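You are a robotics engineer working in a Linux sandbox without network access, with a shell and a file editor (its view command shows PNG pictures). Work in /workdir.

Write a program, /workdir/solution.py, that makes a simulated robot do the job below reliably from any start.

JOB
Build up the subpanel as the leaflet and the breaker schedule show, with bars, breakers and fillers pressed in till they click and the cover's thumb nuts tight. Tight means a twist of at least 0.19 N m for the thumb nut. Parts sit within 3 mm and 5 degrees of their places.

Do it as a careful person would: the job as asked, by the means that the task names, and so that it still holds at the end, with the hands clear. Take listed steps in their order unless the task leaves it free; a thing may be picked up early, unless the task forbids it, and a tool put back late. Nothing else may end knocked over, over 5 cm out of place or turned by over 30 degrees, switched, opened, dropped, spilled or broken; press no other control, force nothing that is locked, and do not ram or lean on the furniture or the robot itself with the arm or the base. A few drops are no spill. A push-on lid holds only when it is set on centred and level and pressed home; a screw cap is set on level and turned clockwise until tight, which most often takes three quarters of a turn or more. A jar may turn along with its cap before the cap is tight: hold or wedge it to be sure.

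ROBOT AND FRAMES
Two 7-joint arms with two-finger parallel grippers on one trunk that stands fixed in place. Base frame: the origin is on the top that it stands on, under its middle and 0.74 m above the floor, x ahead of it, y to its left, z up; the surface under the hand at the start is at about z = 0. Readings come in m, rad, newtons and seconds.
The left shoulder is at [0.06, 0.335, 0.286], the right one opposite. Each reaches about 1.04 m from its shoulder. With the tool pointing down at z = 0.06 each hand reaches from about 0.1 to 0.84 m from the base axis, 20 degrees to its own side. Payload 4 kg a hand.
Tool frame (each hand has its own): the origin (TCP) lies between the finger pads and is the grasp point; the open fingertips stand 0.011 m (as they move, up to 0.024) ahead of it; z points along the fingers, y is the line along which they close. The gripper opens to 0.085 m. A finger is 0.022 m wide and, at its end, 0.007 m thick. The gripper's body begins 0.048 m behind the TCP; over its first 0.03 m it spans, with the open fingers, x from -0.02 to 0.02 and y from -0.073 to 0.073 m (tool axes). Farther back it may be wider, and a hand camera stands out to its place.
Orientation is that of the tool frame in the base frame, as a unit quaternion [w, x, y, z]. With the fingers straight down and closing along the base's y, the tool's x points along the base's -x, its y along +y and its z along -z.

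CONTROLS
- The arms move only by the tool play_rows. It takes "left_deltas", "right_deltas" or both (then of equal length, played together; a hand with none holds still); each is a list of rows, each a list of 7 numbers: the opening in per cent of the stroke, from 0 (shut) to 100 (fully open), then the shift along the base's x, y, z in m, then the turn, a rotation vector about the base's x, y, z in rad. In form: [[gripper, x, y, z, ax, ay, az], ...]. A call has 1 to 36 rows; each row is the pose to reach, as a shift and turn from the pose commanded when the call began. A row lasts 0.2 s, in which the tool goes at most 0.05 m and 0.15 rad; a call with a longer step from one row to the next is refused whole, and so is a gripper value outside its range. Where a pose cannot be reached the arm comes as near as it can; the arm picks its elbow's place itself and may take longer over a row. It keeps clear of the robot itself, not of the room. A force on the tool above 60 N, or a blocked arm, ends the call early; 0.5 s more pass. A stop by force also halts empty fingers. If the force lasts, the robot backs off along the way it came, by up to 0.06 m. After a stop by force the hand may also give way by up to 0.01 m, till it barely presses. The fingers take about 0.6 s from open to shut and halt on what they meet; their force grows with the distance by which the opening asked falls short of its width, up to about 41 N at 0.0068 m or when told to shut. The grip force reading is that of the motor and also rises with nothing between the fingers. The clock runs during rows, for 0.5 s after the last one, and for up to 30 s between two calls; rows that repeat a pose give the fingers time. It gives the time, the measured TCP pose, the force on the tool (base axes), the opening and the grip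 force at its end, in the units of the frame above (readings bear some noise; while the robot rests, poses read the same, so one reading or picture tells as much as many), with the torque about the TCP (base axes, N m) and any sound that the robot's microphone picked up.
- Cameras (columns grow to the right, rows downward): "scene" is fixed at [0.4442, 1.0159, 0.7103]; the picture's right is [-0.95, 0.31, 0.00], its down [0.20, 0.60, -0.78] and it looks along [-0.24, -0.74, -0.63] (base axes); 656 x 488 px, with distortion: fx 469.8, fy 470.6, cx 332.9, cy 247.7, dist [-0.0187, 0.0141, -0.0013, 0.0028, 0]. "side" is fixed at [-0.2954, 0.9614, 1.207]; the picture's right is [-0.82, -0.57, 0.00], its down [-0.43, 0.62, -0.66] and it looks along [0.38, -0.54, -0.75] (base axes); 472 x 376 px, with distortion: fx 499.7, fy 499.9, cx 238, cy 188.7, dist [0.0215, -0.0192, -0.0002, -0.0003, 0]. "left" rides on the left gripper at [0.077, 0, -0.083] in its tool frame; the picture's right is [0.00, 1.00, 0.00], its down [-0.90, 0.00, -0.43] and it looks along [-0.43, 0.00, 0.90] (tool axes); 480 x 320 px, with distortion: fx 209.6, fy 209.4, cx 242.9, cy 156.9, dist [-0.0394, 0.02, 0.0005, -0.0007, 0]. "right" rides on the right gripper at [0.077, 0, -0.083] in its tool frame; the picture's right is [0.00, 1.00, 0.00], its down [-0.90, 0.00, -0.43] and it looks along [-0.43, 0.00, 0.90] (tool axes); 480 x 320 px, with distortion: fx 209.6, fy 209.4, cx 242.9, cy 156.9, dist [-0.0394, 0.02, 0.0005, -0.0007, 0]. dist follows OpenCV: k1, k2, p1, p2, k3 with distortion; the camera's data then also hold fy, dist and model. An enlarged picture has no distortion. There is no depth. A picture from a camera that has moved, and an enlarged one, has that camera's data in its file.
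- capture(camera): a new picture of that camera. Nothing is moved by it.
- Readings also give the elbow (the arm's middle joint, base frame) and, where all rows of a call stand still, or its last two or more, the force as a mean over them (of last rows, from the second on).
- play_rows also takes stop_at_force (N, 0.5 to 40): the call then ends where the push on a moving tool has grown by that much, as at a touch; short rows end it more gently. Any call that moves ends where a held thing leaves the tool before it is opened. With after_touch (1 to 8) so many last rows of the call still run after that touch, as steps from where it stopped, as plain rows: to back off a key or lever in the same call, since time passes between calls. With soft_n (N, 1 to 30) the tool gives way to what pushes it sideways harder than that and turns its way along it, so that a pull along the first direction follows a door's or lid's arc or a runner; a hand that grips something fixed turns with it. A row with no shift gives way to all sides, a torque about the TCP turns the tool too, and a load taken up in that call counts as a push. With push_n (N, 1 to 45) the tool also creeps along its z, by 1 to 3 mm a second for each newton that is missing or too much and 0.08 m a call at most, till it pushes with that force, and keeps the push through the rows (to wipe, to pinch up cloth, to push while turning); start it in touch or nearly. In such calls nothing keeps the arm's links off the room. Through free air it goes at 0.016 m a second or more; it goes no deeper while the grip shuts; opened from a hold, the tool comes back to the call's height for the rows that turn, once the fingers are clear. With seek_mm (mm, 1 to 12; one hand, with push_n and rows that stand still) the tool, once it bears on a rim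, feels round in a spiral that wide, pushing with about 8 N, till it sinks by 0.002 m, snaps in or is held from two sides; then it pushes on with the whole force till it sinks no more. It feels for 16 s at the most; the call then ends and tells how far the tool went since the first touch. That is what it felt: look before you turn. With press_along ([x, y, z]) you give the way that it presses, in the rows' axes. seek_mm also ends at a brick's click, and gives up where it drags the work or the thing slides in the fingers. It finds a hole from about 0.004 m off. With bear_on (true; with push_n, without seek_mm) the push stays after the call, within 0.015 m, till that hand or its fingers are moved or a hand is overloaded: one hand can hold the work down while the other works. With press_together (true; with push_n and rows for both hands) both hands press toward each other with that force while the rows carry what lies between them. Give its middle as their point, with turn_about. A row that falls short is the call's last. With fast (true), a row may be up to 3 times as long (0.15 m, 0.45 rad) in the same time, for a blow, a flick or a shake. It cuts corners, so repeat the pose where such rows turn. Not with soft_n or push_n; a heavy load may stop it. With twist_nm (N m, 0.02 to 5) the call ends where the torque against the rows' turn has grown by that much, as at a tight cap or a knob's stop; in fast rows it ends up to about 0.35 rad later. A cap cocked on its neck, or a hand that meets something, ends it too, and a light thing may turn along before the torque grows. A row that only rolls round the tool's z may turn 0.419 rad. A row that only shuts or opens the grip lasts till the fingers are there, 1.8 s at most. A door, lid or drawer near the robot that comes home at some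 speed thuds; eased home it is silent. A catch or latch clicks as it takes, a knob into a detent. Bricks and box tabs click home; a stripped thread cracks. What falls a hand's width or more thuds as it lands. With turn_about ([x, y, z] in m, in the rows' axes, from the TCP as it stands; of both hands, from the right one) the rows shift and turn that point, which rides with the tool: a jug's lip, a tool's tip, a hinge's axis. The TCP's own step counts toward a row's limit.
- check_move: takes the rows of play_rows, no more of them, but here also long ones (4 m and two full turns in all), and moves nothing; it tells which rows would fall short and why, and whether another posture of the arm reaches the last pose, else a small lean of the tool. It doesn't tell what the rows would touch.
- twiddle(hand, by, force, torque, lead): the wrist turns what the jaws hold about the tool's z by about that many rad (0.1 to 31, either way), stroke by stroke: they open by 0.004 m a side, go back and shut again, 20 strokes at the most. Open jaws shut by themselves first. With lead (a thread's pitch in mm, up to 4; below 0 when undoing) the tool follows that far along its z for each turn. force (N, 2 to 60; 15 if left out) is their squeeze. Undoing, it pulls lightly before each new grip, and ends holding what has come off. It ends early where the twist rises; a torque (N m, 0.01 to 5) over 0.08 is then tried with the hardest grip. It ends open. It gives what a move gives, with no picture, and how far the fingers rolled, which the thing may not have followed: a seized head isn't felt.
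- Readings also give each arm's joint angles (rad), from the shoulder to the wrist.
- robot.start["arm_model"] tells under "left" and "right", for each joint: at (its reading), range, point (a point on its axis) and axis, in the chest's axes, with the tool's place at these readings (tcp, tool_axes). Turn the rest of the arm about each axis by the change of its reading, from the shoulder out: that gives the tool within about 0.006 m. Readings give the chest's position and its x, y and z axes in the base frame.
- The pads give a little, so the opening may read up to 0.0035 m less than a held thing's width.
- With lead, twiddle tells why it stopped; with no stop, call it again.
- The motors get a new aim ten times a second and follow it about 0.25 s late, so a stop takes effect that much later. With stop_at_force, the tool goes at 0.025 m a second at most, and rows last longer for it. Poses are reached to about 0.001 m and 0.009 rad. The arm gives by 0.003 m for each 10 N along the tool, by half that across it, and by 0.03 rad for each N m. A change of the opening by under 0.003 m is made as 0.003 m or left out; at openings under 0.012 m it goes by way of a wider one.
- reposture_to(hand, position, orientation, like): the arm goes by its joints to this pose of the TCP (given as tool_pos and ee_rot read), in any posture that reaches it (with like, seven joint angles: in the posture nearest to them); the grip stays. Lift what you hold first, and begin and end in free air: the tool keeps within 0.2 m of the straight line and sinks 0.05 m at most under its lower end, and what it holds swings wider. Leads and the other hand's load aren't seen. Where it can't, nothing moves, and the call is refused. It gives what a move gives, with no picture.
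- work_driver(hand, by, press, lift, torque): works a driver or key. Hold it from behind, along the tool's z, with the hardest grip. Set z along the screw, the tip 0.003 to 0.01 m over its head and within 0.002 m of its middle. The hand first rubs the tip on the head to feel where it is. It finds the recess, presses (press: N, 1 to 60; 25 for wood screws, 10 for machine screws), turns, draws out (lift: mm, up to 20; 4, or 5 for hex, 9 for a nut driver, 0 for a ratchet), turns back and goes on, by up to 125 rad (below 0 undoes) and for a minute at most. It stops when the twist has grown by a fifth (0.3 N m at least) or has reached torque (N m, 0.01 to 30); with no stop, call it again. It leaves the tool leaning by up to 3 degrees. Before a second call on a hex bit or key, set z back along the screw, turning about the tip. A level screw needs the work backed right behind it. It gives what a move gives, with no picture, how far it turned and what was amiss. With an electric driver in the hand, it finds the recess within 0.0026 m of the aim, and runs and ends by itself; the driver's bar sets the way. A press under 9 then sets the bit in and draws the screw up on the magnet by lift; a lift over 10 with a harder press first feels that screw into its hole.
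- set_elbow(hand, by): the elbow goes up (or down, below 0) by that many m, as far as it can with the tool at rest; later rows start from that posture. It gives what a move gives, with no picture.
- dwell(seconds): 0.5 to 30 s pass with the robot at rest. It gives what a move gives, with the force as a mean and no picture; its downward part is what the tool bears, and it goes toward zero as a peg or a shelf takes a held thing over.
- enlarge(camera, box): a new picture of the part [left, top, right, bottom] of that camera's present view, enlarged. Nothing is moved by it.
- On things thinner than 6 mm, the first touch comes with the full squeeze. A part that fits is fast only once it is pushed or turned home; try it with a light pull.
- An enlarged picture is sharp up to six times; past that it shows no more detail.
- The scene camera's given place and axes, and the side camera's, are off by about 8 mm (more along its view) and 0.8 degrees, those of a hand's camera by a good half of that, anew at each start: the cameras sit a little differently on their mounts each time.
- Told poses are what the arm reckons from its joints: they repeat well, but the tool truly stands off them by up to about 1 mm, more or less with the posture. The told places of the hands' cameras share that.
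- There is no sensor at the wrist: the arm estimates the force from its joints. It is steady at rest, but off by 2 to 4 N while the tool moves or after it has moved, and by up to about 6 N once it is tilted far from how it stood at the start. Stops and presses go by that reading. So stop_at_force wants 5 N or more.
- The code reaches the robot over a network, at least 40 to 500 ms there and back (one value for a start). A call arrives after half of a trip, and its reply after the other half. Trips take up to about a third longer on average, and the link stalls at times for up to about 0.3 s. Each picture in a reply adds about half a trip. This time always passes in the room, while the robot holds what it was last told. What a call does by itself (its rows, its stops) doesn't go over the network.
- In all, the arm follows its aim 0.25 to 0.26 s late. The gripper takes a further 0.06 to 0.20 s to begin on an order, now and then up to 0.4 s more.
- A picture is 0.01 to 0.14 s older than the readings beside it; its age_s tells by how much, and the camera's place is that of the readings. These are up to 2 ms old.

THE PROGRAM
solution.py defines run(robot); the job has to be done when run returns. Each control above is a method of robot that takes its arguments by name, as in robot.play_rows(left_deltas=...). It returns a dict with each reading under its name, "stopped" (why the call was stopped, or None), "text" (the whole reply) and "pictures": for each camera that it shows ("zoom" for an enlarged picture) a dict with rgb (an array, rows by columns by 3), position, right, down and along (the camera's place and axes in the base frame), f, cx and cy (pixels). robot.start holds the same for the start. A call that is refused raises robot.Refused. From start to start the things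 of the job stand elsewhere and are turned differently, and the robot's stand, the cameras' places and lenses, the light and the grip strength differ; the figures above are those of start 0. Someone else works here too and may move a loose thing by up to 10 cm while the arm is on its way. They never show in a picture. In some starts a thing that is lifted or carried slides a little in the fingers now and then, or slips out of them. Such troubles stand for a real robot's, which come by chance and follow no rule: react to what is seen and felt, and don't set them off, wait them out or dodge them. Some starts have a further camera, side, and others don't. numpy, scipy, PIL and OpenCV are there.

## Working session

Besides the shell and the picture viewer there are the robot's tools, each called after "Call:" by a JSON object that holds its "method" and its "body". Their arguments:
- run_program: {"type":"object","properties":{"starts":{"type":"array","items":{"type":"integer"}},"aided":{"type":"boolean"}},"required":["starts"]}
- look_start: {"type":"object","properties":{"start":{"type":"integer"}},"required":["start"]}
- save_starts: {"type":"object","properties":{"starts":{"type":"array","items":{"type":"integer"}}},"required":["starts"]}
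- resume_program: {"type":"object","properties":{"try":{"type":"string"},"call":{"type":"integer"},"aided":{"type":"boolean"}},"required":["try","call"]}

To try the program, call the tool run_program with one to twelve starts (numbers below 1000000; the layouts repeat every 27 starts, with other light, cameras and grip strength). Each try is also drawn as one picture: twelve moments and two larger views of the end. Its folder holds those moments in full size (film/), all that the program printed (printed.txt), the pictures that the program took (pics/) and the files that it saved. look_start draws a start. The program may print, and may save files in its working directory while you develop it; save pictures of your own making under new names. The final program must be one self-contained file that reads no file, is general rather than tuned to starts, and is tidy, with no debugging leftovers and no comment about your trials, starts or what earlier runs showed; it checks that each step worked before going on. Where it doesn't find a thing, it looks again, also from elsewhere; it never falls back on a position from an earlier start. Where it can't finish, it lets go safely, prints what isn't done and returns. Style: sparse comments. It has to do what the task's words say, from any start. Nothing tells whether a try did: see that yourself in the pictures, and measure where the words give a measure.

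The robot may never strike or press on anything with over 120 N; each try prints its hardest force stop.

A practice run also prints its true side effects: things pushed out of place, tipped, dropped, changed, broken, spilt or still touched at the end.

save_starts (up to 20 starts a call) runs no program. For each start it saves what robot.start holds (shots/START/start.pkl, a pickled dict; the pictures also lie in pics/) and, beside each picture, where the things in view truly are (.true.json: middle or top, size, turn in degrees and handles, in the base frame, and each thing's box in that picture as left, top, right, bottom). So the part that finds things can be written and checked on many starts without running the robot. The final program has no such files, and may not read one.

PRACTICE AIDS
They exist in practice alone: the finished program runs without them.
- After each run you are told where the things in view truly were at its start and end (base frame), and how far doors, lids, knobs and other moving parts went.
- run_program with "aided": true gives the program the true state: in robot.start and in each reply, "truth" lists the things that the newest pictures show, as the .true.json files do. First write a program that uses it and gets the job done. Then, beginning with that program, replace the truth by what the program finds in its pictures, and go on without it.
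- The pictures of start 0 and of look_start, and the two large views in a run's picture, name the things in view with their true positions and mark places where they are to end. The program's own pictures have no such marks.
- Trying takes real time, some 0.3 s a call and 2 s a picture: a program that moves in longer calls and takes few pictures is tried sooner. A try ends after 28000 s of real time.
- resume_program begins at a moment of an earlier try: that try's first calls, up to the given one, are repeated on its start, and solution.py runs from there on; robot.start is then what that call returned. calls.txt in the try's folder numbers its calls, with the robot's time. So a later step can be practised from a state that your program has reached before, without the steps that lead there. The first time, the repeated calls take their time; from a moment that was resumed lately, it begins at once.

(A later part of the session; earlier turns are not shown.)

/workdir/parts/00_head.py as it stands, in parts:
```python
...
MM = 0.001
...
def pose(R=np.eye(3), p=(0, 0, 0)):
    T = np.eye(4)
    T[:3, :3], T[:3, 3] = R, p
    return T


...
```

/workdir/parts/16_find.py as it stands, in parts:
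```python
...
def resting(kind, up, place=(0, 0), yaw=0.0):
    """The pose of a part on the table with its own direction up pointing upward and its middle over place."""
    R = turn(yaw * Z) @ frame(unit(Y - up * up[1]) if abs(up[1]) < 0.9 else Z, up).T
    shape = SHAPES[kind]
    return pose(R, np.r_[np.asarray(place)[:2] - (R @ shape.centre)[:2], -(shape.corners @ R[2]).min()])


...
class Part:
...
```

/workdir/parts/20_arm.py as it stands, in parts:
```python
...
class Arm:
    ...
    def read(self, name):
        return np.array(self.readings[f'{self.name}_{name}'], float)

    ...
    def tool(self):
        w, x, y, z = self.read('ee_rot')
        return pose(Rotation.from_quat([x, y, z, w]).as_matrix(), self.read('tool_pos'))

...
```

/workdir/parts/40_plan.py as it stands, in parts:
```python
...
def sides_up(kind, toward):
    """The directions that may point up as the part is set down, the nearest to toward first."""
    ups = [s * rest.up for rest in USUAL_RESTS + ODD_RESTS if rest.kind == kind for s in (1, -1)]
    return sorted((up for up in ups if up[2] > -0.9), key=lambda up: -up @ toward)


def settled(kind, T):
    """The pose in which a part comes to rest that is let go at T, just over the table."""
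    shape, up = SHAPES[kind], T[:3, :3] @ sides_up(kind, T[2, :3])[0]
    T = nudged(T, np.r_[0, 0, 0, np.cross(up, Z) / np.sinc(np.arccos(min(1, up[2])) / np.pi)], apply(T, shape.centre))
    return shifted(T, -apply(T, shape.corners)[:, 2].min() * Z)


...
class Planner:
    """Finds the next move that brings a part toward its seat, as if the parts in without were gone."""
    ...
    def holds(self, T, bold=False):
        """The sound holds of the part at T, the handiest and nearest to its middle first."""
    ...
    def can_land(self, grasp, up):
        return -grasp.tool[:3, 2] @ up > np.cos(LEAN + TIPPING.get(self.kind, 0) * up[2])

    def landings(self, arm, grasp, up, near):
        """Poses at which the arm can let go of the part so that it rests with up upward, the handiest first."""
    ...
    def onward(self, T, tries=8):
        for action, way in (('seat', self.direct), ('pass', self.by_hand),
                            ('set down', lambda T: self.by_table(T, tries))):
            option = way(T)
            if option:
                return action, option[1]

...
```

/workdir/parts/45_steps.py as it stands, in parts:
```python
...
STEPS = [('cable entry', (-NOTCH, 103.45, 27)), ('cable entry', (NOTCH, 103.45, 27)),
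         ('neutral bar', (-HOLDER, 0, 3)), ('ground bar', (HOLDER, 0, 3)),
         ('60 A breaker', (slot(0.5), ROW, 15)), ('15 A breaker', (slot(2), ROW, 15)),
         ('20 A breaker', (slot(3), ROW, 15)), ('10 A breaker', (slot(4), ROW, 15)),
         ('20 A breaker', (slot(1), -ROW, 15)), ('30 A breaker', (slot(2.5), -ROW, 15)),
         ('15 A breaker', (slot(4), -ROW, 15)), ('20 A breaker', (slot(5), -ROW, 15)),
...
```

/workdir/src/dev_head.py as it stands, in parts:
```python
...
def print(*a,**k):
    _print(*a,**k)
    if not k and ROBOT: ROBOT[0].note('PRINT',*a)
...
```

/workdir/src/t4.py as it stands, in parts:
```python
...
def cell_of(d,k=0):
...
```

```bash
cd /workdir; cat parts/50_hands* parts/60_work*
```

```text
# ---------------------------------------------------------------- moving about and looking

class Cell:
    """Both arms at the table."""

    def __init__(self, robot):
        readings = dict(robot.start)
        self.arms = [Arm(robot, name, readings) for name in ('left', 'right')]
        self.table = Table(self.arms)
        self.needed = Counter(name for name, _ in STEPS)
        self.barred, self.box_view = [], None

    def other(self, arm):
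        return self.arms[arm is self.arms[0]]

    def move(self, arm, path, pace=0.045, **options):
        start = arm.tool[:3, 3]
        reply = arm.follow(path, pace, **options)
        if arm.load and arm.opening < arm.load.width - 0.0045:
            name, arm.load, back = arm.load.part.name, None, start - arm.tool[:3, 3]
            raise Trouble(f'the {name} slipped out of the fingers',
                          arm.tool[:3, 3] + back * 0.1 / max(0.15, np.linalg.norm(back)))
        if reply['stopped'] and not options.keys() & {'stop_at_force', 'push_n', 'twist_nm'}:
            raise Trouble(f'the {arm.name} arm was stopped: {reply["stopped"]}', arm.tool[:3, 3])
        return reply

    def lowest_gap(self, arm, path, heights):
        hand = hand_shape(round(arm.grip / MM) if arm.load is None else round(arm.load.width / MM))
        bodies = [(hand, np.eye(4))] + ([(arm.load.part.shape, arm.load.pose)] if arm.load else [])
        return min(clearance(heights, shape, T @ place) for T in path for shape, place in bodies)

    def route(self, arm, goal):
        """Up, across above all that stands in the way, and down to goal."""
        start, heights = arm.tool, cv2.dilate(self.table.heights(), disc(4))
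        swing = np.mean([arm.posture(T)[0] for T in (start, goal)])
        for detour, rise in itertools.product((None, 0.4, 0.3), np.arange(0, 0.21, 0.03)):
            level = min(start[2, 3], goal[2, 3]) + rise
            stops = [shifted(T, max(0, level - T[2, 3]) * Z) for T in (start, goal)]
            if detour:
                stops.insert(1, pose(tool_axes(swing + np.pi), arm.shoulder * (1, 1, 0) + detour * heading(swing)
                                     + max(level, 0.2) * Z))
            across = arm.arc(stops)
            if self.lowest_gap(arm, stops[:1] + across, heights) > 0.012:
                return stops[:1] + across + [goal]
        stops = [shifted(T, max(0, 0.25 - T[2, 3]) * Z) for T in (start, goal)]
        return stops[:1] + arm.arc(stops) + [goal]

    def travel(self, arm, goal, alone=True):
        if alone:
            self.park(self.other(arm))
        path = self.route(arm, goal)
        if arm.is_twisted():
            self.move(arm, [shifted(arm.tool, max(0, 0.24 - arm.tool[2, 3]) * Z)])
            arm.reposture(shifted(goal, max(0, 0.24 - goal[2, 3]) * Z))
            path = [goal]
        self.move(arm, path)
        if arm.is_twisted() or not arm.is_at(goal):
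            self.move(arm, [shifted(arm.tool, max(0, 0.24 - arm.tool[2, 3]) * Z)])
            arm.reposture(shifted(goal, max(0, 0.24 - goal[2, 3]) * Z))
            self.move(arm, [goal])
        return arm.is_at(goal)

    def park(self, arm):
        if not arm.parked:
            place = arm.shoulder * (1, 1, 0) + 0.36 * heading(arm.side * 80 * DEG) + 0.3 * Z
            poses = [pose(tool_axes(yaw * DEG), place) for yaw in range(0, 360, 30)]
            roll = np.clip(arm.posture(arm.tool)[6], -1.5, 1.5)
            self.travel(arm, min(poses, key=lambda T: abs(arm.posture(T)[6] - roll)), alone=False)
            arm.parked = True

    def view_from(self, arm, T):
        if self.travel(arm, T):
            if arm.grip < STROKE:
                arm.set_grip(STROKE)
            return arm.picture()

    def look(self, arm, target, yaw, distance=0.42, lean=0.75):
        """A wide view of target with the camera on the side yaw, or None where the arm cannot take one."""
        for tilt in np.arange(0, lean, 8 * DEG):
            poses = [viewpoint(target, tool_axes(yaw, tilt, toward * DEG), distance) for toward in range(0, 360, 30)]
            poses = [T for T in poses if arm.slack(T) > 0.2 and np.hypot(*(T[:3, 3] - arm.shoulder)[:2]) > 0.24]
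            for T in sorted(poses, key=lambda T: -arm.slack(T)):
                if is_aloft(T):
                    return self.view_from(arm, T)

    def survey(self, twist=0.0):
        """Views of the whole table, each arm its own side up to the table's end."""
        views = []
        for arm, ys in zip(self.arms, (np.arange(0, 0.7, 0.2), np.arange(-0.2, -1.1, -0.2))):
            own, covered = [], []
            for y in ys:
                own.append(self.look(arm, np.array([0.11, y, 0]), twist - arm.side * 90 * DEG))
                covered.append(y)
                if own[-1]:
                    arm.wood = wood_tone(own[-1:]) if arm.wood is None else arm.wood
                    beyond = np.array([(x, y + arm.side * 0.1, 0) for x in np.linspace(0, 0.3, 30)])
                    if sample(own[-1].foreground, own[-1].project(beyond)).mean() > 0.95:
                        break
            own += [self.look(arm, np.array([0.46, y, 0]), twist + arm.side * 90 * DEG) for y in covered[::-1]]
            own = [view for view in own if view]
            arm.wood = wood_tone(own)
            views += own
        return views

    def get_bearings(self):
        for arm in self.arms:
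            x, _, z = arm.tool[:3, 3]
            arm.follow([shifted(arm.tool, (min(0, 0.43 - x), 0, 0.33 - z))])
        views = self.survey()
        found = find_box(views)
        if found is None or found.support < 0.5:
            views += self.survey(45 * DEG)
            found = find_box(views)
        if found is None or found.support < 0.5:
            raise Trouble('the box was not found')
        self.table.box = found.pose
        for arm in self.arms[::-1]:
            poses = orbit(arm, apply(found.pose, BOX.centre), (18, 32, 46), (0.31, 0.4), 6)
            arm.box = calibrate(arm, [arm.picture() for T in poses if self.travel(arm, T)], found.pose)
        self.table.box = min(self.arms, key=lambda arm: np.linalg.norm(arm.shoulder - arm.box[:3, 3])).box
        self.table.parts = find_parts(views, USUAL_RESTS, self.table.area, self.table.things(), self.needed,
                                      self.table.is_credible)
        self.table.map_clutter(views)
        self.table.mark_out()

    def missing(self):
        return self.needed - Counter(part.name for part in self.table.parts)

    def take_stock(self, views, place=None):
        """Brings the table up to date where the views show it; views of one place count only for clear cases."""
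        table = self.table
        for part in list(table.parts):
            if not part.fallen and any(view.shows(apply(part.pose, part.shape.corners), 20).all() for view in views):
                seen = confirm(part.kind, part.pose, views, table.things([part]), part.name)
                if seen.score < min(part.score, SURE) - 0.3:
                    table.parts.remove(part)
        table.parts += find_parts(views, USUAL_RESTS + ODD_RESTS, table.area, table.things(), self.missing(),
                                  lambda part: (place is None or part.score > FAIR) and table.is_credible(part),
                                  10 if place is None else 1)
        table.map_clutter(views, place)

    def arm_for(self, place):
        return min(self.arms, key=lambda arm: abs(np.linalg.norm((place - arm.shoulder)[:2]) - 0.35))

    def look_around(self, place):
        """Looks at a place from several sides, till no part is missing."""
        place, views = np.r_[np.clip(place[0], 0.08, 0.5), place[1], 0], []
        for yaws in ((-90, 90), (0, 180)):
            views += filter(None, [self.look(self.arm_for(place), place, yaw * DEG) for yaw in yaws])
            if views:
                self.take_stock(views, place)
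                if not self.missing():
                    break

    def remember_box(self):
        """Takes the picture against which a part that falls into the box will show."""
        middle = apply(self.table.box, BOX.centre)
        for arm, yaw in itertools.product(sorted(self.arms, key=lambda arm: arm.parked), (np.pi, 0)):
            self.box_view = self.look(arm, middle, yaw, 0.33, 0.2)
            if self.box_view:
                break

    def search_box(self):
        """Looks for missing parts where the box has changed."""
        before = self.box_view
        view = before and self.view_from(before.arm, before.tool)
        if view:
            changed = changes(before, view) * view.silhouette([(BOX, self.table.box)], 15)
            if changed.sum() > 60:
                mask = cv2.dilate(cv2.morphologyEx(changed, cv2.MORPH_CLOSE, disc(15)), disc(8))
                density = cv2.GaussianBlur(view.on_plane(changed, 0.04, 0), (0, 0), 12)
                place = TABLE.point(*np.argwhere(density > 0.5 * density.max()).mean(0)) + 0.04 * Z
                self.search(before.arm, place, 0.05, [view], [mask])

    def search_oddities(self):
        for place in self.table.oddities()[:3]:
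            self.search(self.arm_for(place), place, 0.04)

    def search(self, arm, place, margin, views=(), masks=()):
        """Looks for missing parts in any pose within margin of place; into the box only with a mask for it."""
        table = self.table
        for name in self.missing():
            shape = SHAPES[KINDS[name]]
            area = TABLE.paint([drum(margin + shape.radius, 0, 1, *place[:2])])
            if not masks:
                TABLE.paint([apply(table.box, BOX.corners)], 0, area)
            shots = [arm.close_up(shape, pose(p=place - shape.centre), margin)
                     for T in orbit(arm, place, (14, 26), (0.28, 0.34), 5) if self.travel(arm, T)]
            part = shots and find_fallen(name, [*views, *shots], [*masks, *map(table.unexplained, shots)], table, area)
            if part:
                table.parts.append(part)
                table.map_clutter(shots, place)
# ---------------------------------------------------------------- handling parts

Load = namedtuple('Load', 'part pose width origin')
GRIPPED = (0.0008, 0.0006, 0.0008, 0.004, 0.008, 0.015)
FALLEN = (0.002, 0.002, 0.001, 0.02, 0.02, 0.03)
SLIDES = np.array([(0, 0, z) for z in (0, 3, 6, 9, 12, -3)] + [(-4, 0, 0), (4, 0, 0)]) * MM
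BACK = pose(p=-0.08 * Z)


class Handler(Cell):
    """Picking parts up, setting them down and passing them on."""

    def reach(self, arm, T, height=HOVER):
        """Goes to that height over T, in a posture from which the arm can come down to it."""
        if not (self.travel(arm, shifted(T, height * Z)) and arm.can_follow([T])):
            self.barred.append((arm, T))
            raise Trouble(f'a pose is out of the {arm.name} arm\'s reach')

    def feel(self, arm, path, pace=0.005):
        """Follows the path slowly; tells whether it got to the end without a touch."""
        return not self.move(arm, path, pace, stop_at_force=10)['stopped']

    def rise(self, arm, by=HOVER):
        self.move(arm, [shifted(arm.tool, by * Z)], 0.025)

    def sight(self, arm, part):
        """Takes a close look at the part, which may also tell its rating or which end is which."""
        shape, others, spread = part.shape, self.table.things([part]), on_table(part.kind, part.pose)
        view, blockers = arm.close_up(shape, part.pose, 0.02), neighbours(shape, part.pose, others)
        if part.fallen:
            found = fit(shape, part.pose, [view], FALLEN, 0.003, blockers=blockers)
            if found.support > 0.6 * part.score:
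                part.pose = found.pose
                return
            self.table.parts.remove(part)
            raise Trouble(f'the {part.name} is not where it seemed to lie', part.centre)
        found = first = refit(shape, part.pose, view, spread, spread, 0.014, blockers)
        if part.kind in ('entry', 'nut') and abs(part.pose[2, 2]) > 0.9:
            flipped = nudged(found.pose, np.r_[0, 0, 0, np.pi * found.pose[:3, 1]], apply(found.pose, shape.centre))
            found = likeliest(found, fit(shape, flipped, [view], spread, 0.002, blockers=blockers))
        name = None if part.kind in BREAKERS and part.pose[2, 2] > 0.97 else part.name
        seen = confirm(part.kind, found.pose, [view], others, name)
        if seen.score < LIKELY:
            self.table.forget(part)
            raise Trouble(f'the {part.name} is not where it was', part.centre)
        mistaken = seen.name != part.name or found is not first
        part.name, part.pose, part.score = seen.name, seen.pose, max(part.score, seen.score)
        if mistaken:
            raise Trouble('it is not as it seemed from afar')

    def close(self, arm, part, grasp, origin):
        """Shuts the fingers, which centres the part between them; tells whether they hold it."""
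        off = inverse(part.pose @ grasp.skew @ grasp.tool) @ arm.tool
        held = inverse(grasp.tool @ pose(turn(turn_of(off[:3, :3]) * Y), off[:3, 3] * (1, 0, 1)))
        opening = arm.grip
        arm.set_grip(0)
        if -0.0045 < arm.opening - grasp.width < 0.002:
            arm.load = Load(part, held, grasp.width, origin)
        else:
            arm.set_grip(opening)
        return arm.load is not None

    def let_go(self, arm):
        load, arm.load = arm.load, None
        arm.set_grip(load.width + RELEASE)

    def pick(self, arm, part, grasp):
        arm.grip = min(STROKE, grasp.width + grasp.play)
        self.reach(arm, part.pose @ grasp.skew @ grasp.tool)
        self.sight(arm, part)
        tool = part.pose @ grasp.skew @ grasp.tool
        self.move(arm, [shifted(tool, HOVER * Z), shifted(tool, 0.07 * Z)], 0.02)
        if not (self.feel(arm, [tool]) and self.close(arm, part, grasp, None if part.fallen else part.pose)):
            self.barred.append((arm, tool))
            self.table.parts.remove(part)
            self.rise(arm)
            raise Trouble(f'the fingers missed the {part.name}', part.centre)
        self.table.parts.remove(part)
        local = inverse(self.table.box) @ part.pose
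        if self.table.built.hides(apply(local, part.shape.points), 10 * Z, 2 * MM).any():
            outward = unit((part.centre - self.table.box[:3, 3]) * (1, 1, 0))
            self.feel(arm, [shifted(arm.tool, (-0.012 if self.table.in_box(part.centre) else 0.01) * outward + MM * Z)])
        self.rise(arm)

    def look_at_load(self, arm):
        """Finds how the part sits in the fingers, along which it may have slid; tells whether it was made out."""
        load, axes = arm.load, arm.tool[:3, :3]
        T = arm.tool @ load.pose
        view = arm.close_up(load.part.shape, T, 0.012)
        found = likeliest(*(fit(load.part.shape, shifted(T, axes @ slide), [view], GRIPPED, 0.0025, axes)
                            for slide in SLIDES))
        if found.support > 0.4:
            arm.load = load._replace(pose=inverse(arm.tool) @ found.pose)
        return found.support > 0.4

    def set_down(self, arm, goal):
        part = arm.load.part
        self.reach(arm, goal @ inverse(arm.load.pose))
        leeway = 0.007 if self.look_at_load(arm) else 0.022
        tool = goal @ inverse(arm.load.pose)
        self.move(arm, [shifted(tool, HOVER * Z), shifted(tool, 0.07 * Z)], 0.02)
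        if self.feel(arm, [shifted(tool, 0.003 * Z)]):
            self.feel(arm, [shifted(tool, -0.5 * MM * Z)], 0.002)
        if arm.tool[2, 3] > tool[2, 3] + leeway:
            TABLE.paint([apply(goal, part.shape.corners)], 0.04, self.table.clutter)
            arm.load = arm.load._replace(origin=None)
            self.rise(arm)
            raise Trouble(f'something is in the way of the {part.name}', goal[:3, 3])
        self.let_go(arm)
        part.pose, part.score, part.fallen = settled(part.kind, goal), SURE, False
        self.table.parts.append(part)
        self.rise(arm)

    def hand_over(self, giver, meeting, grasp):
        taker, part = self.other(giver), giver.load.part
        self.reach(giver, meeting @ inverse(giver.load.pose), 0)
        self.look_at_load(giver)
        part.pose = giver.tool @ giver.load.pose
        taker.grip = grasp.width + 0.016
        if not self.travel(taker, part.pose @ grasp.tool @ BACK, alone=False):
            raise Trouble('the hands cannot meet')
        view = taker.close_up(part.shape, part.pose, 0.012)
        blockers = [(finger_shape(round(giver.opening / MM)), giver.tool)]
        part.pose = search_fit(part.shape, part.pose, view, (0.002,) * 3 + (0.01,) * 3, 0.008, blockers).pose
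        tool = part.pose @ grasp.tool
        self.move(taker, [tool @ BACK, tool @ pose(p=-0.025 * Z)], 0.02)
        taken = self.feel(taker, [tool]) and self.close(taker, part, grasp, None)
        if taken:
            self.let_go(giver)
        empty = giver if taken else taker
        self.move(empty, [empty.tool @ BACK], 0.02)
        self.park(empty)
        if not taken:
            raise Trouble(f'the other hand missed the {part.name}')

    def put_down(self, arm):
        """Frees the hand: the part goes back to where it lay, or else to a free place."""
        part, held, width, goal = arm.load
        if goal is None:
            up = sides_up(part.kind, -held[2, :3])[0]
            landings = Planner(self, part).landings(arm, Grasp(inverse(held), width), up, arm.tool[:3, 3])
            goal = next(landings, (0, None))[1]
        if goal is None:
            raise Trouble(f'there is no room to put the {part.name} down')
        arm.load = arm.load._replace(origin=None)
        self.set_down(arm, goal)
```

```bash
cd /workdir; cat parts/70_build*; cat src/dev_head.py src/full.py src/sub.py src/t19.py
```

```text
# ---------------------------------------------------------------- building up

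BOX_SEEN = (0.002, 0.002, 0.001, 0.002, 0.002, 0.005)
BOX_LOST = (0.01, 0.01, 0.002, 0.002, 0.002, 0.05)
TIGHT, THREAD = 0.36, 1.0
# How far above its seat a part that has found its way in may come to rest.
REST_GAPS = {'single': 0.0035, 'double': 0.0035, 'bar': 0.003, 'filler': 0.003, 'entry': 0.003, 'cover': 0.0018,
             'nut': 0.0085}


class Builder(Handler):
    """Seating the parts, step by step."""

    def look_at_box(self, arm):
        blockers = [(arm.load.part.shape, arm.tool @ arm.load.pose)] if arm.load else []
        view = arm.picture((40, 0, 440, 267))
        found = refit(self.table.built, arm.box, view, BOX_SEEN, BOX_LOST, 0.012, blockers=blockers)
        arm.box = found.pose
        return found

    def clicked(self, arm):
        return 'snap' in arm.heard or 'click' in arm.heard

    def press(self, arm, force, **options):
        self.move(arm, [arm.tool], rest=8, push_n=force, press_along=[0, 0, -1], **options)

    def press_home(self, arm):
        """Presses until the click is heard."""
        for force in (35, 45):
            if not self.clicked(arm):
                self.press(arm, force)
        return self.clicked(arm)

    def lower(self, arm, goal, seek):
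        """Lines the held part up over its seat and lowers it; tells whether it went in."""
        kind = arm.load.part.kind
        height = max(HOVER - goal[2, 3], 0.045)
        self.reach(arm, arm.box @ goal @ inverse(arm.load.pose), height)
        self.look_at_load(arm)
        if kind != 'cover':
            self.look_at_box(arm)
        tool = self.target = arm.box @ goal @ inverse(arm.load.pose)
        aside = arm.box[:3, 0] * MM * (1 if kind in BREAKERS else np.sign(goal[0, 3]) * (kind == 'filler'))
        self.move(arm, [shifted(tool, height * Z + aside)], 0.02, rest=1)
        arm.heard = ''
        if self.feel(arm, [shifted(tool, 0.009 * Z + aside), shifted(tool, 0.007 * Z)]):
            self.feel(arm, [tool], 0.002)
        if seek and arm.tool[2, 3] - tool[2, 3] > REST_GAPS[kind]:
            self.press(arm, 10, seek_mm=4)
        return arm.tool[2, 3] - tool[2, 3] < REST_GAPS[kind]

    def tamp(self, part, seat):
        """Presses on the middle of a part in its seat, with the fingers shut."""
        for _, (arm, grasp, goal) in ranked(Planner(self, part, seat).ways_in(PRESSES[part.kind]))[:2]:
            goal = inverse(self.table.box) @ goal
            arm.grip = 0
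            self.reach(arm, arm.box @ goal @ grasp.tool, 0.06)
            self.look_at_box(arm)
            tool = arm.box @ goal @ grasp.tool
            self.move(arm, [shifted(tool, 0.06 * Z), shifted(tool, 0.03 * Z)], 0.02)
            arm.heard = ''
            self.feel(arm, [tool])
            home = self.press_home(arm)
            self.rise(arm, 0.06)
            if home:
                return True
        return False

    def screw_on(self, arm):
        """Turns the nut that stands on its stud; tells whether it ran down and came tight."""
        arm.load, turned = None, 0
        for _ in range(6):
            reply = arm.call('twiddle', hand=arm.name, by=30, lead=THREAD, torque=TIGHT)
            arm.grip, turned = arm.opening, turned + reply['fingers rolled']
            if 'twist' in str(reply['stopped']):
                return turned > 20
        return False

    def seat(self, arm, goal):
        """Puts the held part into its seat and makes it fast; goal is that pose in the box."""
        part = arm.load.part
        for attempt in range(3):
            if self.lower(arm, goal, seek=attempt > 0):
                if part.kind == 'entry':
                    self.press(arm, 15)
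                if part.kind in ('entry', 'cover', 'nut') or self.press_home(arm) or part.kind in PRESSES:
                    break
            if not self.feel(arm, [shifted(arm.tool, 0.03 * Z)]):
                break
        else:
            raise Trouble(f'the {part.name} does not go into its seat')
        if part.kind == 'nut':
            fast = self.screw_on(arm)
        else:
            fast = part.kind not in PRESSES or self.clicked(arm)
            self.let_go(arm)
        self.rise(arm)
        if not fast and part.kind in PRESSES:
            fast = self.tamp(part, goal)
        if not fast or part.kind in ('entry', 'cover') and not self.inspect(arm, part, goal):
            raise Trouble(f'the {part.name} is not fast in its seat', apply(arm.box, goal[:3, 3]))
        self.table.built = self.table.built.joined(part.shape, goal)
        self.needed[part.name] -= 1

    def inspect(self, arm, part, goal):
        """Whether the part is seen in its seat."""
        T = arm.box @ goal
        view = arm.close_up(part.shape, T, 0.02)
        found = refit(part.shape, T, view, (0.001,) * 3 + (0.01,) * 3, (0.005,) * 3 + (0.1,) * 3, 0.008,
                      [(self.table.built, arm.box)])
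        self.inspected = found
        return found.support > 0.4 and np.abs(apply(found.pose - T, part.shape.corners)).max() < 0.004

    def choose(self, name, seat):
        """The part to move next with its planner, what to do and how; a neighbour in the way goes first."""
        parts = sorted((part for part in self.table.parts if part.name == name),
                       key=lambda part: np.linalg.norm(part.centre - self.table.box[:3, 3]) - (part.pose[2, 2] > 0.97)
                       - 2 * part.fallen)
        for part in parts:
            planner = Planner(self, part, seat)
            way = planner.next_move(part.pose)
            if way:
                return part, planner, *way
        for part in parts:
            jam = part.centre if Planner(self, part, seat).seatings else apply(self.table.box, seat[:3, 3])
            others = sorted((other for other in self.table.parts if other is not part and other.kind != 'cover'
                             and np.linalg.norm(other.centre - jam) < 0.25),
                            key=lambda other: np.linalg.norm(other.centre - jam))[:5]
            if others and Planner(self, part, seat, others).next_move(part.pose):
                count = next(k for k in range(1, 6) if Planner(self, part, seat, others[:k]).next_move(part.pose))
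                for other in others[:count][::-1]:
                    planner = Planner(self, other)
                    way = planner.set_aside(other.pose, lambda T: np.linalg.norm(T[:3, 3] - jam) > 0.25)
                    if way:
                        return other, planner, *way
        if not parts:
            raise Trouble(f'no {name} is seen')
        self.table.forget(parts[0])
        raise Trouble(f'there is no way to take the {name}', parts[0].centre)

    def bring(self, name, seat):
        """Moves a part of that name until it is fast in the seat."""
        for _ in range(9):
            part, planner, action, move = self.choose(name, seat)
            if action == 'seat' and part.kind == 'cover':
                self.reach(move.arm, move.goal @ move.grasp.tool, 0.045)
                self.look_at_box(move.arm)
            self.pick(move.arm, part, move.grasp)
            if action == 'pass':
                _, meeting, grasp = planner.meeting(move.arm, move.grasp)
                self.hand_over(move.arm, meeting, grasp)
                action, move = planner.after_pass(self.other(move.arm), grasp)
            if action == 'seat':
                self.seat(move.arm, inverse(self.table.box) @ move.goal)
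                return
            self.set_down(move.arm, move.goal)
        raise Trouble(f'the {name} does not get nearer to its seat')

    def free_hands(self):
        for arm, _ in itertools.product(self.arms, range(3)):
            try:
                if arm.load:
                    self.put_down(arm)
            except Trouble as trouble:
                print('Trouble:', trouble)

    def find_again(self, name, place, attempt):
        """Looks around place, in the box, at what is new on the table, and last over the whole table."""
        searches = [self.search_box, lambda: self.take_stock(self.survey(attempt * 25 * DEG)), self.search_oddities]
        if place is not None:
            self.look_around(place)
            searches[1:1] = self.search_oddities, lambda: self.search(self.arm_for(place), place * (1, 1, 0), 0.1)
        for search in searches:
            if self.missing()[name]:
                search()

    def install(self, name, place):
        """One step of the leaflet, tried again after each trouble unless the same one keeps coming."""
        seat, troubles, look_at = pose(p=np.array(place) * MM), Counter(), None
        self.remember_box()
        while troubles.total() < 14 and max(troubles.values(), default=0) < 5:
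            try:
                self.find_again(name, look_at, troubles.total())
                self.bring(name, seat)
                return True
            except Trouble as trouble:
                print(f'Trouble with the {name}:', trouble)
                troubles[str(trouble)] += 1
                look_at = trouble.place
                self.free_hands()
        return False


def run(robot):
    builder, open_steps = Builder(robot), list(STEPS)
    try:
        builder.get_bearings()
        while open_steps and builder.install(*open_steps[0]):
            open_steps.pop(0)
    except (Trouble, robot.Refused) as trouble:
        print('Trouble:', trouble)
    try:
        builder.free_hands()
        for arm in builder.arms:
            builder.park(arm)
    except (Trouble, robot.Refused) as trouble:
        print('Trouble:', trouble)
    print('Not done: ' + ', '.join(name for name, _ in open_steps) if open_steps else 'The subpanel is built up.')


import pickle, time as _time, os as _os, sys as _sys, traceback as _tb
np.set_printoptions(precision=2, suppress=True, linewidth=200)
class Recorder:
    def __init__(s, robot, first=0):
        s._r=robot; s.t0=_time.time(); s.start=robot.start; s.Refused=robot.Refused; s.log=[]; s.truth=robot.start.get('truth'); s.t_robot=0; s.n=first; s.trace=open('trace.txt','w',buffering=1)
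        if not first: pickle.dump(robot.start,open('start.pkl','wb'))
    def note(s,*a): print('   ',*a,file=s.trace)
    def __getattr__(s,name):
        if name.startswith('_'): raise AttributeError(name)
        def f(**k):
            if _time.time()-s.t0>CAP: raise SystemExit('dev time cap')
            t=_time.time(); fr=_sys._getframe(1); stack=[]
            while fr and len(stack)<8:
                if fr.f_code.co_name not in ('call','follow','move','picture','wrapped','run','<module>','<listcomp>') and 'solution' in fr.f_code.co_filename: stack.append(fr.f_code.co_name)
                fr=fr.f_back
            try: r=getattr(s._r,name)(**k)
            except s.Refused as e:
                s.log.append((name,k,str(e))); print(s.n,name,'REFUSED',e,file=s.trace); raise
            s.t_robot+=_time.time()-t; s.n+=1
            if r.get('truth'): s.truth=r['truth']
            d=dict(r); d['pictures']={c:{a:b for a,b in p.items() if a!='rgb'} for c,p in r.get('pictures',{}).items()}; d['dt']=_time.time()-t; d['n']=s.n
            s.log.append((name,k,d))
            h=k.get('hand') or k.get('camera') or ('left' if 'left_deltas' in k else 'right')
            line=f"{s.n} {r.get('time_s',0):.0f}s {name[:4]} {h[0]} {'<'.join(stack[:3])}"
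            if h+'_tool_pos' in r and name!='enlarge':
                line+=f" p{(np.array(r[h+'_tool_pos'])*1000).round(1)} F{np.array(r[h+'_wrist_force']).round(0)} w{r[h+'_grip_width']*1000:.1f}"
            extra={a:b for a,b in r.items() if not a.startswith(('left_','right_','chest')) and a not in ('time_s','text','pictures','truth') and 'joints allow' not in a and b}
            print(line,extra or '',file=s.trace); return r
        return f
    def dump(s): pickle.dump(s.log,open('log.pkl','wb'))
_View=View
_os.makedirs('views',exist_ok=True)
class View(_View):
    def __init__(s,z,a):
        _View.__init__(s,z,a); s.d=dict(z,hand=a.name,tool=a.tool,opening=a.opening,call=a.robot.n,error=a.camera_error,wood=a.wood)
        pickle.dump(s.d,open(f'views/{a.robot.n}.pkl','wb')); s.n=a.robot.n; s.d=None
def upgrade(s):
    if not isinstance(s.planes,list): s.planes=np.split(s.planes,s.first[1:]); s.balls=np.array([ball(x) for x in s.solids])
def save_state(c,tag):
    robot=c.arms[0].robot
    st=dict(n=robot.n,readings={k:v for k,v in c.arms[0].readings.items() if k.startswith(('left_','right_'))},
        arms=[{k:v for k,v in vars(a).items() if k not in('robot','readings','load')} for a in c.arms],
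        table={k:v for k,v in vars(c.table).items() if k not in('parts','built','phantoms')},parts=[(p.kind,p.name,p.pose,p.score) for p in c.table.parts],
        built=vars(c.table.built),rest={k:v for k,v in vars(c).items() if k in ('needed','done')})
    st['table']['clutter']=st['table']['clutter'].astype(np.float16)
    import gzip
    pickle.dump(st,gzip.open(f'state_{tag}.pkl','wb',1)); robot.note('STATE',tag,'at call',robot.n)
def load_state(cls,robot,path):
    import gzip
    st=pickle.load(gzip.open(path,'rb')); c=cls.__new__(cls); c.arms=[]; c.barred=[]; c.box_view=None
    robot=Recorder(robot,st['n']) if robot is not None else None
    for d in st['arms']:
        a=Arm.__new__(Arm); vars(a).update(d); a.robot=robot; a.readings=st['readings']; a.load=None; c.arms.append(a)
    c.table=Table.__new__(Table); vars(c.table).update(st['table']); c.table.clutter=c.table.clutter.astype(np.float32)
    c.table.posts=[(p[0],p[-1]) for p in c.table.posts]; c.table.phantoms=[]; c.table.familiar=getattr(c.table,"familiar",cv2.dilate(c.table.strange.astype(np.uint8),disc(5))>0); c.table.parts=[Part(*p) for p in st['parts']]; c.table.built=Shape.__new__(Shape); vars(c.table.built).update(st['built']); upgrade(c.table.built); vars(c).update(st['rest'])
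    return c,robot
def spy(cls,name,after):
    f=getattr(cls,name)
    def wrapped(s,*a,**k):
        before=dict(parts=list(s.table.parts),load=[x.load for x in s.arms],box=[x.box for x in s.arms],poses=[x.pose for x in a if isinstance(x,Part)])
        try: r=f(s,*a,**k)
        except Trouble as e: r=e
        try: after(s,a,r,before)
        except Exception as e: s.arms[0].robot.note('SPY ERROR',name,repr(e))
        if isinstance(r,Trouble): raise r
        return r
    setattr(cls,name,wrapped)
def dpose(A,B,R=np.eye(3)):
    s=step_between(A,B); return np.r_[s[:3]@R*1000,np.degrees(s[3:]@R)].round(1)
FITS=[]
NAMES={'cable entry':'entry','subpanel cover':'cover','double breaker':'double','single breaker':'single','neutral bar':'bar','ground bar':'bar','filler plate':'filler','thumb nut':'nut'}
def _rec(robot,kind,T,prior=None):
    FITS.append((robot.n,kind,T,prior,robot.truth)); pickle.dump(FITS,open('fits.pkl','wb'))
def _true(robot,kind,T):
    tr=robot.truth; tr=tr['things'] if isinstance(tr,dict) else tr or []
    c=apply(T,SHAPES[kind].centre); t=min((t for t in tr if NAMES.get(t['name'])==kind),key=lambda t:np.linalg.norm(c-t['centre']),default=None)
    return f"true-est {((t['centre']-c)*1000).round(1)} z{t['centre'][2]} tilt {t['tilt']} yaw {t['yaw']}" if t else ''
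def _load(s,a,r,b):
    arm=a[0]; i=s.arms.index(arm)
    if isinstance(r,Trouble): arm.robot.note('load lost',r); _rec(arm.robot,b['load'][i].part.kind,arm.tool@b['load'][i].pose); return
    T=arm.tool@arm.load.pose
    arm.robot.note('load moved',dpose(b['load'][i].pose,arm.load.pose),r,_true(arm.robot,arm.load.part.kind,T)); _rec(arm.robot,arm.load.part.kind,T,arm.tool@b['load'][i].pose)
def _box(s,a,r,b):
    arm=a[0]; i=s.arms.index(arm)
    if isinstance(r,Trouble): arm.robot.note('box lost',r); _rec(arm.robot,'box',arm.box); return
    arm.robot.note('box moved',dpose(b['box'][i],arm.box),'support %.2f'%r.support); _rec(arm.robot,'box',r.pose,b['box'][i])
def _sight(s,a,r,b):
    a[0].robot.note('sight',a[1].name,dpose(b['poses'][0],a[1].pose),r if isinstance(r,Trouble) else 'score %.2f'%a[1].score,_true(a[0].robot,a[1].kind,a[1].pose)); _rec(a[0].robot,a[1].kind,a[1].pose,b['poses'][0])
def _inspect(s,a,r,b):
    arm,part,goal=a[:3]; T=arm.box@goal
    if isinstance(r,Trouble): arm.robot.note('inspect',r); return
    ok,r=r,s.inspected; arm.robot.note('inspect',ok,part.name,dpose(T,r.pose),'support %.2f'%r.support,'| seat',_true(arm.robot,part.kind,T)); _rec(arm.robot,part.kind,r.pose,T)
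def _lower(s,a,r,b):
    a[0].robot.note('lower',r,'gap %.1f'%((a[0].tool-s.target)[2,3]*1000) if hasattr(s,'target') else '')
def _choose(s,a,r,b):
    s.arms[0].robot.note('choose',r if isinstance(r,Trouble) else (r[0].name,r[0].centre.round(3),r[2],r[3].arm.name))
def _stock(s,a,r,b):
    s.arms[0].robot.note('stock missing',dict(s.missing()),[(p.name[:2],*(p.centre*1000).round().astype(int).tolist(),float(round(p.score,2))) for p in s.table.parts if p not in b['parts']])
for _n,_f in dict(look_at_load=_load,look_at_box=_box,sight=_sight,inspect=_inspect,lower=_lower,choose=_choose,take_stock=_stock).items(): spy(Builder,_n,_f)
_ff=find_fallen
def find_fallen(name,views,masks,table,area):
    place=TABLE.point(*np.argwhere(area).mean(0))
    robot=views[0].arm.robot; t=_time.process_time(); part=_ff(name,views,masks,table,area)
    pickle.dump(dict(name=name,views=[v.n for v in views],ref=CELLS[0].box_view and CELLS[0].box_view.n,place=place,box=table.box,built=vars(table.built),parts=[(p.kind,p.name,p.pose,p.score) for p in table.parts],found=part and (part.pose,part.score),truth=robot.truth),open(f'fallen_{robot.n}.pkl','wb'))
    robot.note('fallen',name,'%.0fs'%(_time.process_time()-t),*((apply(inverse(table.box),part.centre)*1000,'up',part.pose[2,:3],'support %.2f'%part.score,_true(robot,part.kind,part.pose)) if part else ['not found']))
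    if part: _rec(robot,part.kind,part.pose)
    return part
CELLS=[]
_print=print
def print(*a,**k):
    _print(*a,**k)
    if not k and ROBOT: ROBOT[0].note('PRINT',*a)
ROBOT=[]
_run=run
def run(robot):
    global Builder, STEPS
    t=_time.time(); B=Builder; first=0
    if RESUME:
        c,robot=load_state(B,robot,RESUME[0]); first=RESUME[1]; c.get_bearings=lambda: None
    else:
        robot=Recorder(robot); c=B(robot)
    CELLS.append(c); ROBOT.append(robot); ALL=STEPS; STEPS=STEPS[first:LAST]; Builder=lambda robot: c; install=c.install
    def step(name,place):
        k=ALL.index((name,place)); save_state(c,k); robot.note('STEP',k,name); return install(name,place)
    c.install=step
    import cProfile,pstats; prof=cProfile.Profile() if PROFILE else None
    if DROPS: inject(c,robot)
    try: prof.runcall(_run,robot) if prof else _run(robot)
    finally:
        if prof: prof.dump_stats('prof.bin')
        robot.note('cpu',round(_time.process_time()))
        robot.dump(); robot.note('real',round(_time.time()-t),round(robot.t_robot))

def inject(c,robot):
    """Dev only: lets go of the part on its way over the box, once in each of the steps in DROPS."""
    rng=np.random.default_rng(int(abs(c.arms[0].readings['left_tool_pos'][0])*1e5)+SEED); lower=c.lower; install=c.install; todo=[]
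    def step(name,place):
        k=_ALL.index((name,place)); todo[:]=[k] if k in DROPS else []
        done=install(name,place); robot.note('RESULT',k,name,done); _print('RESULT',k,name,done)
        if not done:
            c.needed[name]-=1
            for p in [p for p in c.table.parts if p.fallen]: c.table.parts.remove(p); c.table.built=c.table.built.joined(p.shape,inverse(c.table.box)@p.pose)
        return True
    def drop(arm,goal,seek):
        if not todo: return lower(arm,goal,seek)
        todo.clear(); c.park(c.other(arm))
        T=shifted(arm.box@goal@inverse(arm.load.pose),max(HOVER-goal[2,3],0.045)*Z)
        poses=arm.spaced(c.route(arm,T),0.045); margin=0.1 if arm.load.part.kind=='cover' else 0.01
        ks=[k for k,P in enumerate(poses[:-1]) if c.table.in_box(P[:3,3],margin) and k>0] or [len(poses)-2]
        k=rng.choice(ks); poses=poses[:k+2]; start=arm.tool[:3,3]
        if len(poses)>36: arm.follow(poses[:-20],0.045); poses=poses[-20:]
        rows=arm.rows(poses); name=arm.load.part.name; arm.grip=min(STROKE,arm.load.width+0.02); arm.load=None
        for r in rows[-2:]: r[0]=100*arm.grip/STROKE
        arm.call('play_rows',**{arm.name+'_deltas':rows}); back=start-arm.tool[:3,3]
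        raise Trouble(f'the {name} DROPPED',arm.tool[:3,3]+back*0.03/max(0.15,np.linalg.norm(back)))
    c.install=step; c.lower=drop
_ALL=list(STEPS)
def sub(f,a,b,n=1):
    f='/workdir/parts/'+f+'.py' if '/' not in f else f
    s=open(f).read(); assert s.count(a)>=1,(f,a); open(f,'w').write(s.replace(a,b) if n==0 else s.replace(a,b,n))
def cut(f,a,b,new):
    f='/workdir/parts/'+f+'.py' if '/' not in f else f
    s=open(f).read(); i=s.index(a); j=s.index(b,i+1) if b else len(s); open(f,'w').write(s[:i]+new+s[j:])
exec(open('/workdir/src/t4.py').read().rsplit('if __name__',1)[0])
c=cell_of('runs/023_start31',13); tb=c.table
def chain(name,T,seat):
    kind=KINDS[name]; part=Part(kind,name,T,0.6,True); tb.parts.append(part); out=[]; t=time.time()
    for _ in range(5):
        way=Planner(c,part,seat).next_move(part.pose)
        if not way: out.append('NOWAY'); break
        act,mv=way; lean=lambda T:round(np.degrees(np.arccos(-T[2,2])))
        if act!='set down': out.append(act); break
        out.append(f"{mv.arm.name[0]} w{mv.grasp.width*1000:.0f} lean{lean(part.pose@mv.grasp.tool)}->{lean(mv.goal@mv.grasp.tool)} tilt{np.degrees(np.arccos(mv.goal[2,2])):.0f} z{apply(mv.goal,part.shape.corners)[:,2].min()*1000:.1f}"); part.pose=settled(kind,mv.goal)
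    tb.parts.remove(part); print(name,'up',T[2,:3],'%.0fs'%(time.time()-t),out,flush=True)
for name,k,ups in (('filler',13,[(1,0,-.58),(1,0,0),(0,0,-1),(0,1,-.6)]),('thumb nut',15,[(1,0,0),(0,0,-1),(1,0,.9)])):
    for up in ups:
        for yaw in (0.3,2):
            chain(name,resting(KINDS[name],unit(np.array(up,float)),(0.3,-0.25),yaw),pose(p=np.array(STEPS[k][1])*MM))
```

```bash
cd /workdir; cat src/slips.py | head -30; OMP_NUM_THREADS=1 timeout 200 python3 src/slips.py 023 | head -60; for r in 019 020 021 022 023; do grep -h "slipped" runs/${r}_*/printed.txt; done | sort | uniq -c | sort -rn; cat src/t4.py
```

```text
import glob,pickle,sys,re,numpy as np
for d in sorted(sum((glob.glob('runs/'+a+'*') for a in sys.argv[1:]),[])):
    try: L=open(d+'/trace.txt').read().split('\n')
    except: continue
    t0=None; lifts=0
    for i,l in enumerate(L):
        m=re.match(r'(\d+) (\d+)s play (\w) (\S+) p\[([^\]]*)\]',l)
        if m:
            if 'set_grip<close' in l: t0=int(m[2]); lifts+=1; p0=np.array(m[5].split(),float)
            last=m
        if 'slipped' in l:
            p=np.array(last[5].split(),float); row=re.search(r'in row (\d+)',L[i-1]) 
            print(d[5:],last[1],l.split('the ')[-2].split(' slipped')[0],'lift',lifts,'dt',int(last[2])-t0,last[4],'row',row and row[1],'p',p.round(),'moved',round(np.linalg.norm(p-p0)))
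023_start27 225 15 A breaker lift 10 dt 1 rise<pick<bring row 4 p [ 220. -168.  164.] moved 95
023_start27 385 20 A breaker lift 19 dt 2 rise<pick<bring row 5 p [ 556. -159.  115.] moved 94
023_start27 396 20 A breaker lift 20 dt 2 rise<pick<bring row 5 p [ 568. -143.  101.] moved 80
023_start32 167 neutral bar lift 5 dt 12 travel<reach<hand_over row None p [383.  14. 156.] moved 358
023_start34 258 15 A breaker lift 11 dt 4 travel<reach<lower row 10 p [360. 133. 168.] moved 350
023_start34 258 15 A breaker lift 11 dt 4 travel<reach<lower row None p [360. 133. 168.] moved 350
023_start34 321 15 A breaker lift 13 dt 1 rise<pick<bring row 5 p [148. -48. 159.] moved 91
023_start34 451 20 A breaker lift 18 dt 7 travel<reach<set_down row 17 p [ 37. 192. 178.] moved 194
023_start34 485 20 A breaker lift 20 dt 2 rise<pick<bring row 5 p [222. -72. 168.] moved 100
023_start34 634 20 A breaker lift 25 dt 3 travel<reach<lower row 6 p [204. 175. 168.] moved 144
023_start34 634 20 A breaker lift 25 dt 3 travel<reach<lower row None p [204. 175. 168.] moved 144
023_start34 649 20 A breaker lift 26 dt 2 rise<pick<bring row 4 p [172. 177. 144.] moved 75
023_start36 87 cable entry lift 1 dt 10 travel<reach<lower row 33 p [ 422. -229.  138.] moved 349
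023_start36 87 cable entry lift 1 dt 10 travel<reach<lower row None p [ 422. -229.  138.] moved 349
023_start42 182 ground bar lift 7 dt 14 travel<reach<lower row 24 p [ 345. -374.  140.] moved 354
023_start42 182 ground bar lift 7 dt 14 travel<reach<lower row None p [ 345. -374.  140.] moved 354
023_start45 271 15 A breaker lift 11 dt 7 travel<reach<lower row 27 p [ 344. -590.  197.] moved 281
023_start45 271 15 A breaker lift 11 dt 7 travel<reach<lower row None p [ 344. -590.  197.] moved 281
     10 Trouble with the 20 A breaker: the 20 A breaker slipped out of the fingers
      5 Trouble with the cable entry: the cable entry slipped out of the fingers
      4 Trouble with the 15 A breaker: the 15 A breaker slipped out of the fingers
      3 Trouble with the 10 A breaker: the 10 A breaker slipped out of the fingers
      1 Trouble with the neutral bar: the neutral bar slipped out of the fingers
      1 Trouble with the ground bar: the ground bar slipped out of the fingers
      1 Trouble with the 30 A breaker: the 30 A breaker slipped out of the fingers
# offline planner test on state_0.pkl files or survey dirs
exec(open('/workdir/src/offline.py').read())
import os,gzip
class C: pass
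def cell_of(d,k=0):
    c=C(); c.barred=[]
    if os.path.exists(d+f'/state_{k}.pkl'):
        st=pickle.load(gzip.open(d+f'/state_{k}.pkl')); c.arms=[]
        for x in st['arms']:
            a=Arm.__new__(Arm); vars(a).update(x); a.readings=st['readings']; a.load=None; c.arms.append(a)
        c.table=Table.__new__(Table); vars(c.table).update(st['table']); c.table.clutter=c.table.clutter.astype(np.float32); c.table.parts=[Part(*p) for p in st['parts']]; c.table.built=Shape.__new__(Shape); vars(c.table.built).update(st['built']); upgrade(c.table.built); c.needed=st['rest']['needed']
    else:
        V,fa,st=load_run(d); c.arms=[Arm(Fake(st),n,st) for n in('left','right')]
        tb=c.table=Table(c.arms); tb.box=fa['right'].box; tb.parts=[Part(*a) for a in pickle.load(open(d+'/parts.pkl','rb'))]
        tb.map_clutter(V)
    if not hasattr(c.table,'area') or c.table.area.all(): c.table.mark_out()
    c.table.posts=[(p[0],p[-1]) for p in c.table.posts]; c.table.phantoms=getattr(c.table,'phantoms',[]); c.__class__=Builder
    return c
def dry(c,stop=None):
    tb=c.table; out=[]
    for k,(name,p) in enumerate(STEPS):
        if k==stop: break
        seat=pose(p=np.array(p)*MM); txt=name[:2]+':'
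        for _ in range(9):
            try: part,P,act,mv=c.choose(name,seat)
            except Trouble as e: txt+='FAIL'; part=next((q for q in tb.parts if q.name==name),None); break
            txt+=('*' if part.name!=name else '')+mv.arm.name[0].upper()+('~' if mv.grasp.play>PLAY else '')+('' if part.kind not in BREAKERS or act=='seat' or mv.grasp.width==0.076 else str(round(mv.grasp.width*1000)))+{'seat':'s','pass':'p','set down':'d','drag':'g'}[act]
            if act=='pass':
                e,T,g=P.meeting(mv.arm,mv.grasp); act,mv=P.after_pass(c.other(mv.arm),g); txt+=act[2].replace('t','d').replace('a','s')
            if act=='seat':
                lean=round(np.degrees(np.arccos(-mv.grasp.tool[2,2]))); txt+=str(lean or ''); break
            part.pose=mv.goal
        else: txt+='LOOP'
        if part in tb.parts: tb.parts.remove(part)
        tb.built=tb.built.joined(SHAPES[KINDS[name]],seat); out.append(txt)
    return out
if __name__=='__main__':
    for d in sys.argv[1:]:
        c=cell_of(d); t=time.time(); out=dry(c)
        print(d.split('start')[-1],(c.table.box[:2,3]*100).round(),'%ds'%(time.time()-t),*out)
```

```bash
cd /workdir; cat > src/t20.py <<'E'
exec(open('/workdir/src/t4.py').read().rsplit('if __name__',1)[0])
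c=cell_of('runs/023_start31',13); tb=c.table
name='thumb nut'; kind='nut'; T=resting(kind,-Z,(0.3,-0.25),0.3); part=Part(kind,name,T,0.6,True); tb.parts.append(part)
P=Planner(c,part,pose(p=np.array(STEPS[15][1])*MM))
H=list(P.holds(T)); print(len(H))
lean=lambda T:round(np.degrees(np.arccos(-T[2,2])))
from collections import Counter
print(Counter((a.name,lean(T@g.tool)) for e,a,g in H))
for up in sides_up(kind,T[2,:3]):
    L=[h for h in H if P.can_land(h[2],up)]; print(up,len(L))
    for e,a,g in L[:8]:
        la=list(itertools.islice(P.landings(a,g,up,tb.box[:3,3]),0,150,3))
        print('  ',a.name,round(e,2),lean(T@g.tool),(g.tool[:3,3]*1000).round(1),g.tool[:3,1],len(la),[ (round(x,2),lean(G@g.tool),bool(P.onward(settled(kind,G),2)),bool(P.onward(settled(kind,G),8))) for x,G in la[:3]])
E
OMP_NUM_THREADS=1 timeout 500 python3 src/t20.py
```

```text
22
Counter({('left', 0): 11, ('right', 0): 11})
[1. 0. 0.] 0
[-1. -0. -0.] 0
[0. 0. 1.] 0
```

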